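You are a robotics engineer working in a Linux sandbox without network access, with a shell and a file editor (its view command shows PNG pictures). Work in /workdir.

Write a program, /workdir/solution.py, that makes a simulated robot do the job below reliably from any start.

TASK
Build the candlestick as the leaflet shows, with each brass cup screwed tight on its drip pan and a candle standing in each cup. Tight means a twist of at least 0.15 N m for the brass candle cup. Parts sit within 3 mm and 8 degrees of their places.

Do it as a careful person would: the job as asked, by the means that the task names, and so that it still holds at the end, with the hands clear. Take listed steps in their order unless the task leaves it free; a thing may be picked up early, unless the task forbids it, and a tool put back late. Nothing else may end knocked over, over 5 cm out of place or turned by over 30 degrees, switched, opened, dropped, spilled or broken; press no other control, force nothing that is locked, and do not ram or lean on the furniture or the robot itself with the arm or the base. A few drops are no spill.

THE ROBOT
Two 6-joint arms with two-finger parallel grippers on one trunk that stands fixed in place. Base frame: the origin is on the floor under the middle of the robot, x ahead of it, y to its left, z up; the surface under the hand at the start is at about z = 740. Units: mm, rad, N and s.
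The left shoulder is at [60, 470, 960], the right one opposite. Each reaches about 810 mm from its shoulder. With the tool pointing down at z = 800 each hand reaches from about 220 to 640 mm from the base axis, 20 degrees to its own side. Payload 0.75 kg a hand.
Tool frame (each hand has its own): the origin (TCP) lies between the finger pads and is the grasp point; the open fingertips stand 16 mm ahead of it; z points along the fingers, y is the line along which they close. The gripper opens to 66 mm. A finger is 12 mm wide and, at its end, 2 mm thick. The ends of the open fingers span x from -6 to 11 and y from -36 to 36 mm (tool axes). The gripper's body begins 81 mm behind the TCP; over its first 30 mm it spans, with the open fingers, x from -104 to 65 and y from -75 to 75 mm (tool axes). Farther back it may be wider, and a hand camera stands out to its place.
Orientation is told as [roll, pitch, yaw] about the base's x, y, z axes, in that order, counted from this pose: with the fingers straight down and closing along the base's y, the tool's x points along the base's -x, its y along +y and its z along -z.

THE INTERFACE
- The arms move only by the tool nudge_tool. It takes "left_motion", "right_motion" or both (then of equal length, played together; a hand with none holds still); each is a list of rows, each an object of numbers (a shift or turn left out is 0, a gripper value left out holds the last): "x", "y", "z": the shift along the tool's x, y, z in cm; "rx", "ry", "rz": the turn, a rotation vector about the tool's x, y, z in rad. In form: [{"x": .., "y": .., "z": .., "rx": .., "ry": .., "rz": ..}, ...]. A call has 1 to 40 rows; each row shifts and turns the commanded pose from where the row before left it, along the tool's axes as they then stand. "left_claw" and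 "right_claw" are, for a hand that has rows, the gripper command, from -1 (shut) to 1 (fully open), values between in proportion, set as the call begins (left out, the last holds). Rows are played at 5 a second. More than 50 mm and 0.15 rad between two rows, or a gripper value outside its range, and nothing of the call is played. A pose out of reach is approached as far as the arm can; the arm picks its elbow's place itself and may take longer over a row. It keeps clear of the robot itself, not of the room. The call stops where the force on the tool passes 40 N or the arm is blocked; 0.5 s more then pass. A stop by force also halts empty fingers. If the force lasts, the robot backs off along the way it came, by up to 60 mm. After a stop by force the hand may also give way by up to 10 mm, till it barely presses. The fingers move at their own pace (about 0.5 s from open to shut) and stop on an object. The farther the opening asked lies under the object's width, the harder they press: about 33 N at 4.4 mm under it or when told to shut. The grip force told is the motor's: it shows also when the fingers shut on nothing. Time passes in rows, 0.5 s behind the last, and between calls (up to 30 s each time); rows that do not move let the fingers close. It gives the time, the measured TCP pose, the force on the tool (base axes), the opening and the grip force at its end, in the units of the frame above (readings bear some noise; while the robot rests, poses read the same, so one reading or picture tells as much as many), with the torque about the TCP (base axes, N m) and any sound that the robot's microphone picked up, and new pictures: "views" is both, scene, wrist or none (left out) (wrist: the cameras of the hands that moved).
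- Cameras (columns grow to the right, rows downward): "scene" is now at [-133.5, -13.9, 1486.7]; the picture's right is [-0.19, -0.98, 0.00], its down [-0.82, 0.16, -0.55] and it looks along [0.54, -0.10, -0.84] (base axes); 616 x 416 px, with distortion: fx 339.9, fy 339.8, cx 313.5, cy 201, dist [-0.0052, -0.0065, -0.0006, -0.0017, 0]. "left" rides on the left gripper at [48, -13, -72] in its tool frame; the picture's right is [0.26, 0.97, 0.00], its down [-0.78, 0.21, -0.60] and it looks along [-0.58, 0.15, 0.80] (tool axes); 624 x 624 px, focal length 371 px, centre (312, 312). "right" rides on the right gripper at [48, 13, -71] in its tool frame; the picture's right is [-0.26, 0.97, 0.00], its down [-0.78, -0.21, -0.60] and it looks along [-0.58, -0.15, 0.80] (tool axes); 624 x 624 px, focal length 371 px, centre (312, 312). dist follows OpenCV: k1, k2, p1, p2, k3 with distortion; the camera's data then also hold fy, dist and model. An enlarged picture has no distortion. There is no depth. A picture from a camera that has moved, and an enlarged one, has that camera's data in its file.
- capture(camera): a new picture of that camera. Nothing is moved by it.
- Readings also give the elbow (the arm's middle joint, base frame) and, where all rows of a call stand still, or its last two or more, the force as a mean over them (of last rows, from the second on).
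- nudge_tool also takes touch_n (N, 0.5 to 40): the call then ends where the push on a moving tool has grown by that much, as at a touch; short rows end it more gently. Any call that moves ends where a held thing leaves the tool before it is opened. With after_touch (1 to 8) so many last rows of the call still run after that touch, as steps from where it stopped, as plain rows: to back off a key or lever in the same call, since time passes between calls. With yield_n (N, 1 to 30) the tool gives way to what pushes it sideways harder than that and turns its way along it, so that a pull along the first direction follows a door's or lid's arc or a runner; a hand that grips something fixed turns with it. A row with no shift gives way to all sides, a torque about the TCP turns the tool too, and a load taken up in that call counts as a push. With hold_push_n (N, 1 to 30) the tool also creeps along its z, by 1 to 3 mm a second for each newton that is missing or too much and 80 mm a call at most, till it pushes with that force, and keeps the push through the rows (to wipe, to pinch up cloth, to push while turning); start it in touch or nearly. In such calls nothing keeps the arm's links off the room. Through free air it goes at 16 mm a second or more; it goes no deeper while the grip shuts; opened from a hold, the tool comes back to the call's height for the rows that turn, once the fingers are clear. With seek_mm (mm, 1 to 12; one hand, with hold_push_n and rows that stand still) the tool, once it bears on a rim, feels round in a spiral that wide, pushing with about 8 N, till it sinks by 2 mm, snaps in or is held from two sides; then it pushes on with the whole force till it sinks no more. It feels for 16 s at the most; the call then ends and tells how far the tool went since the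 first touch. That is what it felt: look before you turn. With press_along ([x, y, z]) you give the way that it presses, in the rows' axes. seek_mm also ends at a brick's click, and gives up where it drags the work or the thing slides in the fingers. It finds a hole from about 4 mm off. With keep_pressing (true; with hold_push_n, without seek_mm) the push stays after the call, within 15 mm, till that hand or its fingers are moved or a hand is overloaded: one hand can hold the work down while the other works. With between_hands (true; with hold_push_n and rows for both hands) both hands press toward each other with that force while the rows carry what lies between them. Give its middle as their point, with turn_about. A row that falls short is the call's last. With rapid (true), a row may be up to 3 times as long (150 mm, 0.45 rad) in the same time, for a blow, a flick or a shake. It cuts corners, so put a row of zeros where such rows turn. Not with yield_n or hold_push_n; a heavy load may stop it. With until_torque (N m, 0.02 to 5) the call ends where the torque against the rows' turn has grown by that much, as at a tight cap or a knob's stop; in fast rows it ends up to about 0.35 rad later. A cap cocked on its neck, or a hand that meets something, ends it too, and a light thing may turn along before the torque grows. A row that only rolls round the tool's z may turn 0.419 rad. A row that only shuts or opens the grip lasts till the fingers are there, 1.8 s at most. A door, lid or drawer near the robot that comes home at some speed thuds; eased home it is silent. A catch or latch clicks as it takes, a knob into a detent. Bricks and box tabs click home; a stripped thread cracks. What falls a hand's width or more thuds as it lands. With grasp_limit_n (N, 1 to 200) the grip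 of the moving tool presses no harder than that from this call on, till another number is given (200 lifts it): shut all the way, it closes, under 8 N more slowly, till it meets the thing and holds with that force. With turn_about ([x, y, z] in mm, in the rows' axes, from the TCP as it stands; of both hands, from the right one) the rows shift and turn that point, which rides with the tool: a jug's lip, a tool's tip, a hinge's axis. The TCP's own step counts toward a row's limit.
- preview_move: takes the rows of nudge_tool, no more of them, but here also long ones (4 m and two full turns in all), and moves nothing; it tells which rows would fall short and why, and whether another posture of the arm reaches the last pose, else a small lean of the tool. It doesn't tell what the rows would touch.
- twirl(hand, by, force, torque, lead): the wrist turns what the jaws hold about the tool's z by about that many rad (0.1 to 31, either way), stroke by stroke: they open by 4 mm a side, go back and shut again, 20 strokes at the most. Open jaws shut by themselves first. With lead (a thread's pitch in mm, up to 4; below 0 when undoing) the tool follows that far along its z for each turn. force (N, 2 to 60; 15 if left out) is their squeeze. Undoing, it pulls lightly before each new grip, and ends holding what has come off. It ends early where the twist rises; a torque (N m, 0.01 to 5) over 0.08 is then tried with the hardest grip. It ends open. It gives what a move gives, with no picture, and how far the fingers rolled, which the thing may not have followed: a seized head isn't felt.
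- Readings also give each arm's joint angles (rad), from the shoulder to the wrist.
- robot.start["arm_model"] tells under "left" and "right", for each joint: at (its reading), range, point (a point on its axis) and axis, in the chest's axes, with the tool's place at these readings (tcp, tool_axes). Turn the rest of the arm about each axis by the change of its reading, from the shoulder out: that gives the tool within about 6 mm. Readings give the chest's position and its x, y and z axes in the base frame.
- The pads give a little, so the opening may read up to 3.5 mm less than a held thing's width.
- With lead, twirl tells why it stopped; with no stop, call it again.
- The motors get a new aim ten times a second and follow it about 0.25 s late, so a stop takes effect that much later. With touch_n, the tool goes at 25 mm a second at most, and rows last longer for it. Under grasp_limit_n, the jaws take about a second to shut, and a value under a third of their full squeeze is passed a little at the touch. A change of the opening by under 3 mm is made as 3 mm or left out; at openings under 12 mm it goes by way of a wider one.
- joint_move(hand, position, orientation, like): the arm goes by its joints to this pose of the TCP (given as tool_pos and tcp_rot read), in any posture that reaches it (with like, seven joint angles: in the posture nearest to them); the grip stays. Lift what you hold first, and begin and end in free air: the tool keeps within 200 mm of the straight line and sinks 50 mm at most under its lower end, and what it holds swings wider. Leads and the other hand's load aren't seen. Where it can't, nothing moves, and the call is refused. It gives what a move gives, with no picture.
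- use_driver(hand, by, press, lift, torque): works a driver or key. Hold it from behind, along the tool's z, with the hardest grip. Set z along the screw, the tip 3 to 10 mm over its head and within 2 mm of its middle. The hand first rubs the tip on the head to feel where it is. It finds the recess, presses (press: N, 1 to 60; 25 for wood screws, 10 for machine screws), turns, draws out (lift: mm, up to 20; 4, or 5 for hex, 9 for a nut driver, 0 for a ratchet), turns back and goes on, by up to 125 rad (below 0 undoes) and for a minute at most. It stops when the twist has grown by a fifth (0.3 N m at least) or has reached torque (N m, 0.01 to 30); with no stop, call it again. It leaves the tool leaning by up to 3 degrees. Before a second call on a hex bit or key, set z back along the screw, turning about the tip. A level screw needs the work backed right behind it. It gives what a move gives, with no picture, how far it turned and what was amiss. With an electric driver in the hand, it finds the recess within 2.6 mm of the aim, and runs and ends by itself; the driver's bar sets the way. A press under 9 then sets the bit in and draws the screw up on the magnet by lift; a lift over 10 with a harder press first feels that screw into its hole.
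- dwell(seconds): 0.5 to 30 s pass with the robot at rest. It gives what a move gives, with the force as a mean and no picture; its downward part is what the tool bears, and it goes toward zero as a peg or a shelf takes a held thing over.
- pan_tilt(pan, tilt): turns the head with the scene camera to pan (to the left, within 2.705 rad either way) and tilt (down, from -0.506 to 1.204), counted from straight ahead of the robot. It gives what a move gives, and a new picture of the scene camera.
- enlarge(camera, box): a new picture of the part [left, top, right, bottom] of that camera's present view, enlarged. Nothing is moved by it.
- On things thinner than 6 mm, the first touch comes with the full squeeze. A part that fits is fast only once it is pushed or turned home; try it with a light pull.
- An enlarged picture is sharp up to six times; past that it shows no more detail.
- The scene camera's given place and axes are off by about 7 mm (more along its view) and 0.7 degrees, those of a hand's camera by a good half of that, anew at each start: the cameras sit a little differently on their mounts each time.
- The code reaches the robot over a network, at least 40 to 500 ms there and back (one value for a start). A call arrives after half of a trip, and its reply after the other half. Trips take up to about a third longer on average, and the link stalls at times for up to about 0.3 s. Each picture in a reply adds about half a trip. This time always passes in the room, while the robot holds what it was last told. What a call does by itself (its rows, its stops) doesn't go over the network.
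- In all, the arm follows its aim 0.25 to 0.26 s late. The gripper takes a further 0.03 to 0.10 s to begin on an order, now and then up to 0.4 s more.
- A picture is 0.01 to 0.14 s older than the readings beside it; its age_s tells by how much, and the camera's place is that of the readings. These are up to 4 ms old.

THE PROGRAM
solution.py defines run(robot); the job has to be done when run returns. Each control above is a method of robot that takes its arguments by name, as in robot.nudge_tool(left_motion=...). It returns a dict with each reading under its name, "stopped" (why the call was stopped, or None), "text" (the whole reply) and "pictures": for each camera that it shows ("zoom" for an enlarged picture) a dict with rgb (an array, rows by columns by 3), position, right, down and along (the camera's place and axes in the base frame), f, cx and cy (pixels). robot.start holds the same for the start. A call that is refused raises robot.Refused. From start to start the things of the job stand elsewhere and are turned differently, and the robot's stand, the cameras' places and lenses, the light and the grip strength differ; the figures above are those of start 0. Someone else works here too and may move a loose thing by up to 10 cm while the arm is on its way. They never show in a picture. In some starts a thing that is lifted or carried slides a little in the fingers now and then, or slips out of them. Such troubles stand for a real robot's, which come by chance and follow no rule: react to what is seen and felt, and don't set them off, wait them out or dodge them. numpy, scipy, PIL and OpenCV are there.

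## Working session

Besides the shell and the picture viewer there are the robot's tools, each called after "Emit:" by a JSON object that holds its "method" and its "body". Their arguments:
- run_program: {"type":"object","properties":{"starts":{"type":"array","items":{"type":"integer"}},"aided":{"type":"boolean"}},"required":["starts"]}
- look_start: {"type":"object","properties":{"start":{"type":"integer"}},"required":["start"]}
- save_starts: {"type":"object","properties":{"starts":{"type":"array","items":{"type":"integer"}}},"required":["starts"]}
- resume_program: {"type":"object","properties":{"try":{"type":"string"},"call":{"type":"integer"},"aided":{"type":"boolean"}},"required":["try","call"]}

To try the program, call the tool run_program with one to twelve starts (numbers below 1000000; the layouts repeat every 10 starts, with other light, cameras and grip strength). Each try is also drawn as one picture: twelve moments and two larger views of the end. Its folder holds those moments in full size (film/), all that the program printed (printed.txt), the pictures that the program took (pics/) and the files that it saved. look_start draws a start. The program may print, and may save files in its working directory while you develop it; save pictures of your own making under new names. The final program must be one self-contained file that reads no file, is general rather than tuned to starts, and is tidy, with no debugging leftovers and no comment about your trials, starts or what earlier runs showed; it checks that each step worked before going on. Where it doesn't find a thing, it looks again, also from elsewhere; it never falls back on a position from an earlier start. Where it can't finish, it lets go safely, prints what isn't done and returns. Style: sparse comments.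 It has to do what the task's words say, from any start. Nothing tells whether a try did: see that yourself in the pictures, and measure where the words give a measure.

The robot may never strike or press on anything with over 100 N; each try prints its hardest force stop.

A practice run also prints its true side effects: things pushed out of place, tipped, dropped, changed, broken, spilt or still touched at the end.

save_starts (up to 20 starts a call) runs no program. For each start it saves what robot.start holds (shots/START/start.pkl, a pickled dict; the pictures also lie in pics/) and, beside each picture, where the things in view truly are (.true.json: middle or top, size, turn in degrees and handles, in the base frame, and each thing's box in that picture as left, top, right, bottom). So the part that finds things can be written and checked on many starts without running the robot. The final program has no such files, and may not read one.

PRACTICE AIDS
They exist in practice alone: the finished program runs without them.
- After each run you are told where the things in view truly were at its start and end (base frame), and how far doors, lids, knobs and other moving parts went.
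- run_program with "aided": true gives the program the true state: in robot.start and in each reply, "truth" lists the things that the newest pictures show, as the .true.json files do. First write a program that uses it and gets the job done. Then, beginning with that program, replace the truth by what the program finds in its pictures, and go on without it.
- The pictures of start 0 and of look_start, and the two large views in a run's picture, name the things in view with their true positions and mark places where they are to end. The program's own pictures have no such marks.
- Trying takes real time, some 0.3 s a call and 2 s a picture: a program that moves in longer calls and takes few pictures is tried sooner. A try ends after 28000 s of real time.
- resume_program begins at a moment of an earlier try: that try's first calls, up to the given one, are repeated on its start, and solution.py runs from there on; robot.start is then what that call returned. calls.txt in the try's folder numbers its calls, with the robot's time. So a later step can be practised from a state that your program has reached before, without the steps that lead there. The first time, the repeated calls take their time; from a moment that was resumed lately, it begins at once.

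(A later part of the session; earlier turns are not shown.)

```bash
cd /workdir; for s in 413 414 415 416 417 418 419 420 421 422 423 424; do echo "== $s"; grep -E "INJECT|Trying|Stopping|PROPPED|FLAT|RECOVERED|TIME|Traceback|PICK" runs/042_start$s/log.txt | cut -c1-150 | head -12; done
```

```text
== 413
[22 66] PICK right ball rest 0 [ 724.4 -259.5  760. ] open 58 tilt 36 q [ 0.3 -0.2  0.5  0.2  0.7 -0.3]
[32 88] INJECT no place ball
[44 106] RECOVERED ball [ 690.1 -324.8  760. ] 0 ([697.0, -327.0, 760.0], 0)
[44 106] PICK left pan rest 0 [358.4 151.6 745.4] open 66 tilt 0 q [-0.8 -0.7  1.5  0.   0.8 -0.2]
[54 127] INJECT no place pan
[65 144] RECOVERED pan [362.6 145.1 745.4] 0 ([371.0, 143.0, 745.0], 0)
[65 144] PICK right cup rest 1 [ 328.4 -219.3  753.3] open 43.5 tilt 0 q [ 0.7 -0.9  1.8 -0.1  0.6  2.1]
[73 161] INJECT no place cup
[80 172] RECOVERED cup [ 309.8 -212.6  753.3] 1 None
[80 172] PICK left pan rest 0 [362.2 145.2 745.4] open 66 tilt 0 q [-0.8 -0.7  1.4  0.   0.8 -0.2]
[82 180] Trying again: the pan is not where it was
== 414
[22 64] PICK left pan rest 0 [378.3 293.7 745.4] open 66 tilt 10 q [-0.6 -0.9  1.8  0.3  0.7  1. ]
[34 88] INJECT pan on pan 36 [473.6 279.3 767.1] [508.8 280.7 745.4]
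[37 94] INJECTED [('drip pan', [512.0, 287.0, 745.0], 0), ('drip pan', [476.0, 287.0, 753.0], 21)]
[37 94] Trying again: the pan slipped out of the fingers
[45 103] PROPPED [('pan', array([474.9, 280.2, 748.8]), array([-3.5,  0.9,  9.3]))]
[45 103] PICK left pan rest 0 [474.9 280.2 748.8] open 62 tilt 6 q [-0.4 -0.7  1.4 -0.1  0.9 -0.3]
[69 142] RECOVERED pan [395.4 237.5 745.4] 0 ([397.0, 244.0, 745.0], 0)
[69 142] PICK left pan rest 0 [286.2 163.2 745.4] open 66 tilt 0 q [-0.9 -0.9  1.8  0.   0.7  0.6]
[80 160] INJECT pan on pan 22 [485.6 279.  768.6] [509.  280.6 745.4]
[83 166] INJECTED [('drip pan', [512.0, 287.0, 745.0], 0), ('drip pan', [488.0, 285.0, 756.0], 0)]
[83 166] Trying again: the pan slipped out of the fingers
[91 175] PROPPED [('pan', array([489.2, 278.1, 752.7]), array([ 1.,  0., 10.]))]
== 415
[22 60] PICK left cup rest 1 [383.6   0.5 753.3] open 43.5 tilt 15 q [-1.  -0.3  0.6  0.2  1.3  1.2]
[31 82] INJECT cup on pan 24 [491.7 374.4 771.2] [507.7 391.6 745.4]
[34 87] INJECTED [('drip pan', [508.0, 395.0, 745.0], 0)]
[34 87] Trying again: the cup slipped out of the fingers
[41 91] FLAT [478.7 348.5 757.2]
[41 91] PICK left cup rest 0 [478.7 348.5 757.2] open 36.5 tilt 0 q [-0.2 -0.8  1.5 -0.1  0.8 -1.5]
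[61 126] RECOVERED cup [415.  343.2 757.2] 0 None
[61 126] PICK left pan rest 0 [304.4 236.1 745.4] open 66 tilt 0 q [-0.8 -1.   2.  -0.   0.6  1.2]
[70 140] INJECT pan on pan 40 [421.7 213.4 762.7] [393.9 238.8 745.4]
[73 145] INJECTED [('drip pan', [425.0, 215.0, 752.0], 17), ('drip pan', [395.0, 241.0, 745.0], 0)]
[73 145] Trying again: the pan slipped out of the fingers
[81 154] PROPPED [('pan', array([424.8, 211.8, 748.2]), array([ 1.5, -1.5,  9.8]))]
== 416
[22 59] PICK left pan rest 0 [285.4 337.6 745.4] open 66 tilt 10 q [-0.6 -1.   2.1  0.1  0.6  0.3]
[34 82] INJECT pan on pan 16 [467.5 320.2 768.9] [452.5 333.8 745.4]
[37 86] INJECTED [('beeswax candle', [421.0, 253.0, 779.0], 0), ('drip pan', [473.0, 320.0, 756.0], 0), ('drip pan', [458.0, 333.0, 745.0], 0)]
[37 86] Trying again: the pan slipped out of the fingers
[45 94] PROPPED [('pan', array([469.6, 320.1, 751.3]), array([-0.3,  0.7, 10. ]))]
[45 94] PICK left pan rest 0 [469.6 320.1 751.3] open 62 tilt 16 q [-0.3 -0.9  1.8 -0.4  0.4 -2.6]
[65 128] RECOVERED pan [306.4 379.6 745.5] 0 ([312.0, 379.0, 745.0], 0)
[65 128] PICK left cup rest 1 [281.3  37.2 753.3] open 43.5 tilt 0 q [-1.1 -0.6  1.3 -0.   0.9 -0.9]
[75 147] INJECT cup on pan 8 [539.2 453.9 769.6] [549.8 455.6 745.4]
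[78 152] INJECTED [('drip pan', [556.0, 456.0, 745.0], 0)]
[78 152] Trying again: the cup slipped out of the fingers
[86 159] PROPPED [('cup', array([538.1, 456.9, 764. ]), array([ 6.1,  7.8, -1.3]))]
== 417
[22 60] PICK left short arm rest 0 [765.1 382.  767.5] open 42.8 tilt 44 q [-0.2 -0.2  0.6  0.5  0.6  2.3]
[34 89] INJECT short arm on pan 50 [542.6 353.4 790.3] [578.4 319.4 745.4]
[37 94] INJECTED [('short candle arm', [540.0, 351.0, 769.0], 1), ('drip pan', [583.0, 316.0, 745.0], 0)]
[37 94] Trying again: the short arm slipped out of the fingers
[45 114] PROPPED [('pan', array([586.4, 317.3, 745.7]), array([-0.6,  0.4, 10. ]))]
[45 114] PICK left pan rest 0 [586.4 317.3 745.7] open 62 tilt 2 q [-0.3 -0.4  0.8 -0.   1.2 -2.8]
[62 150] Trying again: something lies where the pan was to go.
[75 172] FLAT [544.9 351.8 767.6]
[75 172] PICK left short arm rest 0 [544.9 351.8 767.6] open 35.8 tilt 0 q [-0.2 -0.7  1.2 -0.   1.1 -1.7]
[76 175] Trying again: the short arm is not where it was.
[83 197] FLAT [630.8 408.5 753.4]
[83 197] PICK left short arm rest 1 [630.8 408.5 753.4] open 34.8 tilt 10 q [-0.1 -0.4  0.7  0.1  1.2 -1.3]
== 418
[22 67] PICK right pan rest 0 [407.4  32.3 745.4] open 66 tilt 10 q [ 0.9 -0.3  0.7  0.1  1.1  2.7]
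[32 91] INJECT pan on foot 78 [406.5 -85.4 762.5] [484.6 -84.6 818.7]
[35 96] INJECTED [('drip pan', [409.0, -88.0, 745.0], 0), ('brass candle cup', [363.0, -136.0, 753.0], 90)]
[35 96] Trying again: the pan slipped out of the fingers
[42 101] FLAT [406.4 -85.2 745.4]
[42 101] PICK right pan rest 0 [406.4 -85.2 745.4] open 62 tilt 0 q [ 0.8 -0.6  1.1  0.   1.  -2.7]
[56 132] Trying again: the right hand was stopped: stopped in row 5 (right hand): the held thing left the tool; the commanded pose is now the measured
[57 134] Trying again: the pan slipped out of the fingers.
[64 140] FLAT [411.8 -85.1 745.4]
[64 140] PICK right pan rest 0 [411.8 -85.1 745.4] open 66 tilt 10 q [ 0.8 -0.6  1.3 -0.   0.7 -2.7]
[85 188] RECOVERED pan [ 432.1 -427.4  745.4] 0 ([433.0, -431.0, 745.0], 0)
[85 188] PICK right spacer rest 0 [ 317.2 -449.8  757. ] open 42 tilt 10 q [-0.1 -1.1  2.1  0.2  0.6  0.5]
== 419
[22 64] PICK left pan rest 0 [313.  238.  745.4] open 66 tilt 0 q [-0.8 -0.9  1.9  0.   0.6  1.6]
[34 90] INJECT pan on pan 22 [474.8 166.8 765.6] [474.7 187.8 745.4]
[37 96] INJECTED [('drip pan', [471.0, 167.0, 756.0], 0), ('drip pan', [471.0, 190.0, 745.0], 0)]
[37 96] Trying again: the pan slipped out of the fingers
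[45 108] PROPPED [('pan', array([474.5, 165.8, 753.6]), array([-1.3,  1.7,  9.8]))]
[45 108] PICK left pan rest 0 [474.5 165.8 753.6] open 66 tilt 12 q [-0.6 -0.7  1.4 -0.1  0.7 -2.1]
[46 114] Trying again: the pan is not where it was.
[54 125] PROPPED [('pan', array([475. , 165.1, 752.3]), array([-1.2,  1.6,  9.8]))]
[54 125] PICK left pan rest 0 [475.  165.1 752.3] open 66 tilt 7 q [-0.7 -0.6  1.2  0.1  0.9  0.8]
[71 156] RECOVERED pan [325.5 145.5 745.4] 0 ([322.0, 147.0, 745.0], 0)
[71 156] PICK left pan rest 0 [325.5 145.5 745.4] open 66 tilt 0 q [-0.9 -0.8  1.6  0.   0.8  0.7]
[80 170] INJECT pan on pan 30 [451.1 166.6 764.9] [473.6 188.3 745.4]
== 420
[22 62] PICK left pan rest 0 [348.7 297.  745.4] open 66 tilt 10 q [-0.7 -1.   2.   0.4  0.6  1.4]
[32 84] INJECT pan on pan 40 [431.5 197.2 766. ] [390.8 199.1 745.4]
[35 89] INJECTED [('drip pan', [431.0, 199.0, 751.0], 16), ('drip pan', [387.0, 200.0, 745.0], 0)]
[35 89] Trying again: the pan slipped out of the fingers
[43 100] PROPPED [('pan', array([436.1, 197. , 748.6]), array([ 2.2, -0.1,  9.8]))]
[43 100] PICK left pan rest 0 [436.1 197.  748.6] open 62 tilt 7 q [-0.6 -0.7  1.3 -0.   1.   2.7]
[64 135] RECOVERED pan [328.6 270.4 745.4] 0 ([325.0, 273.0, 745.0], 0)
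[64 135] PICK right ball rest 0 [ 678.9 -404.2  760. ] open 58 tilt 20 q [ 0.1 -0.4  0.8  0.1  0.8  2.8]
[73 154] INJECT no place ball
[84 169] RECOVERED ball [ 687.8 -401.3  760. ] 0 ([685.0, -398.0, 760.0], 0)
[84 169] PICK left pan rest 0 [328.5 270.5 745.4] open 66 tilt 0 q [-0.7 -1.   2.   0.1  0.6  1.4]
[99 198] INJECT pan on long arm 70 [330.1  23.6 773.1] [312.8 -47.4 768.5]
== 421
[22 65] PICK right cup rest 1 [ 282.9 -163.4  753.3] open 43.5 tilt 0 q [ 0.9 -0.9  1.8  0.1  0.7  1.4]
[23 71] PICK right cup rest 1 [ 326.5 -210.6  753.3] open 43.5 tilt 0 q [ 0.7 -0.9  1.8  0.1  0.6 -1.6]
[29 86] INJECT no place cup
[36 98] RECOVERED cup [ 324.1 -195.8  753.4] 1 ([326.0, -193.0, 754.0], 76)
[36 98] PICK left pan rest 0 [314.9 330.9 745.4] open 66 tilt 0 q [-0.5 -1.1  2.1  0.   0.5 -1.3]
[48 126] INJECT pan on pan 36 [469.7 338.  764.5] [470.3 304.3 745.4]
[51 132] INJECTED [('drip pan', [471.0, 344.0, 753.0], 21), ('drip pan', [471.0, 309.0, 745.0], 0), ('drip pan', [556.0, 310.0, 745.0], 0)]
[51 132] Trying again: the pan slipped out of the fingers
[59 141] PROPPED [('pan', array([470.2, 339.1, 752.7]), array([0. , 3.1, 9.5]))]
[59 141] PICK left pan rest 0 [470.2 339.1 752.7] open 62 tilt 12 q [-0.2 -0.8  1.6 -0.3  0.7 -1.6]
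[84 185] RECOVERED pan [309.9 287.1 745.4] 0 ([311.0, 291.0, 745.0], 0)
[84 185] PICK left spacer rest 0 [378.9 -99.2 757. ] open 42 tilt 20 q [-1.1 -0.3  0.6  0.1  0.9  2.8]
== 422
[22 67] PICK right pan rest 0 [374.5 129.5 745.3] open 66 tilt 28 q [ 1.1 -0.2  0.6  0.1  0.7  2.8]
[35 96] INJECT pan on long arm 70 [322.7  -5.3 774. ] [326.9 -78.2 768.5]
[38 102] INJECTED [('long candle arm', [328.0, -79.0, 769.0], 0), ('drip pan', [311.0, 7.0, 745.0], 0)]
[38 102] Trying again: the pan slipped out of the fingers
[45 106] FLAT [310.    8.2 745.4]
[45 106] PICK left pan rest 0 [310.    8.2 745.4] open 62 tilt 6 q [-1.1 -0.6  1.1  0.1  0.9  2.1]
[71 160] RECOVERED pan [306.7 127.1 745.4] 0 ([307.0, 125.0, 745.0], 0)
[71 160] PICK left cup rest 1 [459.3 197.5 753.3] open 43.5 tilt 0 q [-0.6 -0.6  1.3 -0.   0.9 -1.7]
[79 178] INJECT cup on pan 24 [322.9 111.7 769.3] [306.6 127.1 745.4]
[82 184] INJECTED [('drip pan', [307.0, 125.0, 745.0], 0)]
[82 184] Trying again: the cup slipped out of the fingers
[89 188] FLAT [365.6  88.  753.3]
== 423
[22 65] PICK right spacer rest 0 [ 701.4 -190.   757. ] open 42 tilt 36 q [ 0.4 -0.2  0.5 -0.   0.7  0. ]
[31 87] INJECT spacer on pan 12 [353.6 144.1 779. ] [360.8 152.1 745.4]
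[34 92] INJECTED [('brass spacer', [360.0, 141.0, 760.0], 0), ('drip pan', [366.0, 149.0, 745.0], 0)]
[34 92] Trying again: the spacer slipped out of the fingers
[42 105] PROPPED [('spacer', array([355.8, 142.9, 756.9]), array([ 0.2, -0.2, 10. ]))]
[42 105] PICK left spacer rest 0 [355.8 142.9 756.9] open 35 tilt 12 q [-0.7 -0.8  1.5 -0.2  0.8 -1.5]
[67 151] RECOVERED spacer [364.6 251.5 757. ] 0 ([370.0, 250.0, 757.0], 0)
[67 151] PICK left pan rest 0 [361.1 150.8 745.5] open 66 tilt 0 q [-0.8 -0.7  1.5  0.   0.8  0.3]
[78 170] INJECT pan on pan 16 [455.8 146.8 768.5] [466.5 136.4 745.4]
[81 175] INJECTED [('drip pan', [460.0, 146.0, 756.0], 0), ('drip pan', [471.0, 135.0, 745.0], 0)]
[81 175] Trying again: the pan slipped out of the fingers
[90 190] PROPPED [('pan', array([460.1, 150.7, 748. ]), array([0.3, 1. , 9.9]))]
== 424
[22 62] PICK left pan rest 0 [382.3 300.7 745.4] open 66 tilt 0 q [-0.5 -0.9  1.8  0.   0.7  1.3]
[34 85] INJECT pan on pan 30 [482.  289.5 765. ] [512.8 289.6 745.4]
[37 90] INJECTED [('drip pan', [512.0, 287.0, 745.0], 0), ('drip pan', [477.0, 288.0, 753.0], 21)]
[37 90] Trying again: the pan slipped out of the fingers
[45 99] PROPPED [('pan', array([480.1, 289.4, 749.4]), array([-3.5,  0.9,  9.3]))]
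[45 99] PICK left pan rest 0 [480.1 289.4 749.4] open 66 tilt 6 q [-0.4 -0.7  1.4 -0.1  0.8 -0.3]
[63 129] RECOVERED pan [397.2 236.7 745.5] 0 ([396.0, 235.0, 745.0], 0)
[63 129] PICK left short arm rest 0 [629.4 163.2 767.5] open 42.8 tilt 36 q [-0.4 -0.5  1.  -0.5  0.5 -2.4]
[72 150] INJECT short arm on pan 50 [479.1 252.9 788.5] [513.7 288.9 745.3]
[75 155] INJECTED [('short candle arm', [437.0, 270.0, 753.0], 90), ('drip pan', [537.0, 190.0, 745.0], 0), ('drip pan', [513.0, 287.0, 745.0], 0), ('
[75 155] Trying again: the short arm slipped out of the fingers
[82 159] FLAT [437.7 271.1 753.4]
```

```bash
cd /workdir; diff -r dev_bak12 dev | head -400; cat build.py
```

```text
diff -r dev_bak12/e_find.py dev/e_find.py
152c152
<     def __init__(self, view, colours, kind, T, bodies):
---
>     def __init__(self, view, colours, kind, T, bodies, propped=False):
156a157
>         rise, lean = (6, 0.2) if propped else (1.5, lean)
158c159
<         prior = np.linalg.inv(in_own_axes(T, (5, 5, 1.5, lean, lean, 0.25 if kind.symmetry or lying else 0.01)) + np.outer(sight, sight))
---
>         prior = np.linalg.inv(in_own_axes(T, (5, 5, rise, lean, lean, 0.25 if kind.symmetry or lying else 0.01)) + np.outer(sight, sight))
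174a176,179
>         self.propped, self.lowest = propped, apply(T, kind.shape.V)[:, 2].min() - TABLE
>         if propped:
>             back = view.T[:3, 3] - apply(T, kind.shape.middle)
>             self.T = shifted(T, max(-self.lowest, 0) * back / back[2])
220,221c225,247
< def detect(view, wanted, known, hiding=(), region=BENCH, colours=None, barred=lambda X: False):
<     """Finds the wanted parts {kind: (how many, rests)} beside the known ones [(kind, frame)]."""
---
> def detect_propped(view, colours, kind, known, bodies, region, barred):
>     """The best sighting of a part that has come to rest on a known one, or None."""
>     camera, middle = inv(view.T), lambda T: apply(T, kind.shape.middle)
>     alike = view.silhouette([body for body in bodies if (body[0].stuff in (IRON, BLACK)) == (kind.shape.stuff == IRON)])
> 
>     def likely(T):
>         own = view.silhouette([(kind.shape, camera @ T)])
>         touching = any(gap(spheres_at(kind, T), spheres_at(*other)) < 3 for other in known)
>         return touching and not barred(middle(T)) and (own & alike).sum() < 0.75 * own.sum()
> 
>     places = proposals(view, colours.of(kind), kind, rests_of(kind, True), alike.astype(np.float32), region)
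>     sightings = []
>     for T in [T for _, T in places if likely(T)][:12]:
>         back = view.T[:3, 3] - middle(T)
>         for R in (np.eye(3), rot_x(0.25), rot_x(-0.25), rot_y(0.25), rot_y(-0.25)):
>             start = frame(middle(T) + 8 * back / back[2], R) @ shifted(T, -middle(T))
>             sightings.append(Sighting(view, colours, kind, start, bodies, True))
>     good = [s for s in sightings if s.merit > 0.78 and -12 < s.lowest < 25 and likely(s.T)]
>     return max(good, key=lambda s: s.evidence, default=None)
> 
> 
> def detect(view, wanted, known, hiding=(), region=BENCH, colours=None, barred=lambda X: False, close=False):
>     """Finds the wanted parts {kind: (how many, rests)} beside the known ones [(kind, frame)]; from close by, also on them."""
242a269,273
>         for kind in wanted if close and least > 0.5 else ():
>             s = missing(kind) and kind is not FOOT and detect_propped(view, colours, kind, known, bodies(), region, barred)
>             if s:
>                 found.append(s)
>                 known.append((kind, s.T))
diff -r dev_bak12/f_belief.py dev/f_belief.py
123c123
<         self.turn_known = self.vague = False
---
>         self.turn_known = self.vague = self.propped = False
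127c127,131
<         self.known, self.mounted = True, False
---
>         self.known, self.mounted, self.propped = True, False, False
> 
>     def prop(self, T, shift, turn):
>         self.put(None, T, in_own_axes(T, (shift, shift, 2, 0, 0, 0)) + variances(0, 0, 0, turn, turn, turn if self.kind.symmetry else 0.003))
>         self.known, self.mounted, self.propped = True, False, True
141,142c145,146
<         """Whether a loose part is caught on the candlestick."""
<         return self.middle[2] > TABLE + self.kind.height / 2 + 18
---
>         """Whether a loose part rests on another thing or is caught on the candlestick."""
>         return self.propped or self.middle[2] > TABLE + self.kind.height / 2 + 18
diff -r dev_bak12/i_eyes.py dev/i_eyes.py
78,79c78,79
<         barred = lambda X: wary and self.ground.cluttered(X)
<         for sighting in detect(view, wanted, known + phantoms, fingers, region, colours, barred) if lost else ():
---
>         barred = lambda X: wary and (self.ground.cluttered(X) or not self.ground.carries(X, 0))
>         for sighting in detect(view, wanted, known + phantoms, fingers, region, colours, barred, viewer is not self.scene) if lost else ():
81c81
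<             part.lay(sighting.T, 40, 0.3)
---
>             (part.prop if sighting.propped else part.lay)(sighting.T, 40, 0.3)
192c192
<                     rocks = part.kind in (CUP, LONG, SHORT) and rest_of(part.T) == LYING
---
>                     rocks = part.propped or part.kind in (CUP, LONG, SHORT) and rest_of(part.T) == LYING
diff -r dev_bak12/j_skills.py dev/j_skills.py
211c211
<         return self.around(part.T, part)[0] if part.perched else self.obstacles(part)
---
>         return self.around(frame(part.middle), part)[0] if part.perched else self.obstacles(part)
diff -r dev_bak12/k_plan.py dev/k_plan.py
364c364,366
<                 return self.shift(part) or self.free(part)
---
>                 move = self.shift(part) or self.free(part)
>                 if move or not part.propped:
>                     return move
import glob,sys
opts=dict(RESUME=None,STEPS=99,VERBOSE=0,KEEP=1,TRUTH=1); extra=''
for a in sys.argv[1:]:
    if '=' in a: k,v=a.split('=',1); opts[k]=eval(v) if k!='RESUME' else (v.split(':')[0],int(v.split(':')[1]))
    elif a!='final': extra+=open(a).read()
s=''.join(open(f).read()+'\n' for f in sorted(glob.glob('/workdir/dev/[a-y]_*.py')) if 'c_old' not in f).rstrip('\n')+'\n'
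if 'final' not in sys.argv: s+=''.join(f'{k}={v!r}\n' for k,v in opts.items())+open('/workdir/dev/z_dev.py').read()+extra
compile(s,'solution.py','exec'); open('/workdir/solution.py','w').write(s); print(len(s.split('\n')),'lines')
```

```bash
cd /workdir; python3 build.py final; cp solution.py final_D.py; rm -rf dev_bak13; cp -r dev dev_bak13; python3 -m pyflakes solution.py 2>/dev/null | head; grep -nE "truth|open\(|import os|pickle|TRUTH|VERBOSE|INJECT" solution.py | head; diff <(cat final_C.py) solution.py | grep -c '^[<>]'; for d in runs/040_start3*; do echo $d $(stat -c '%y' $d/film.png | cut -c12-19) $(ls -tr --time-style=full-iso -l $d/pics | sed -n '2p;$p' | awk '{print $7}' | cut -c1-8); done; nproc; grep -c Traceback runs/042_start*/log.txt runs/042_start*/printed.txt | grep -v ':0'
```

```text
2734 lines
65
runs/040_start300 00:00:00 00:00:00 00:00:00
runs/040_start301 00:00:00 00:00:00 00:00:00
runs/040_start302 00:00:00 00:00:00 00:00:00
runs/040_start303 00:00:00 00:00:00 00:00:00
runs/040_start304 00:00:00 00:00:00 00:00:00
runs/040_start305 00:00:00 00:00:00 00:00:00
runs/040_start306 00:00:00 00:00:00 00:00:00
runs/040_start307 00:00:00 00:00:00 00:00:00
runs/040_start308 00:00:00 00:00:00 00:00:00
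runs/040_start309 00:00:00 00:00:00 00:00:00
runs/040_start310 00:00:00 00:00:00 00:00:00
runs/040_start311 00:00:00 00:00:00 00:00:00
2
```

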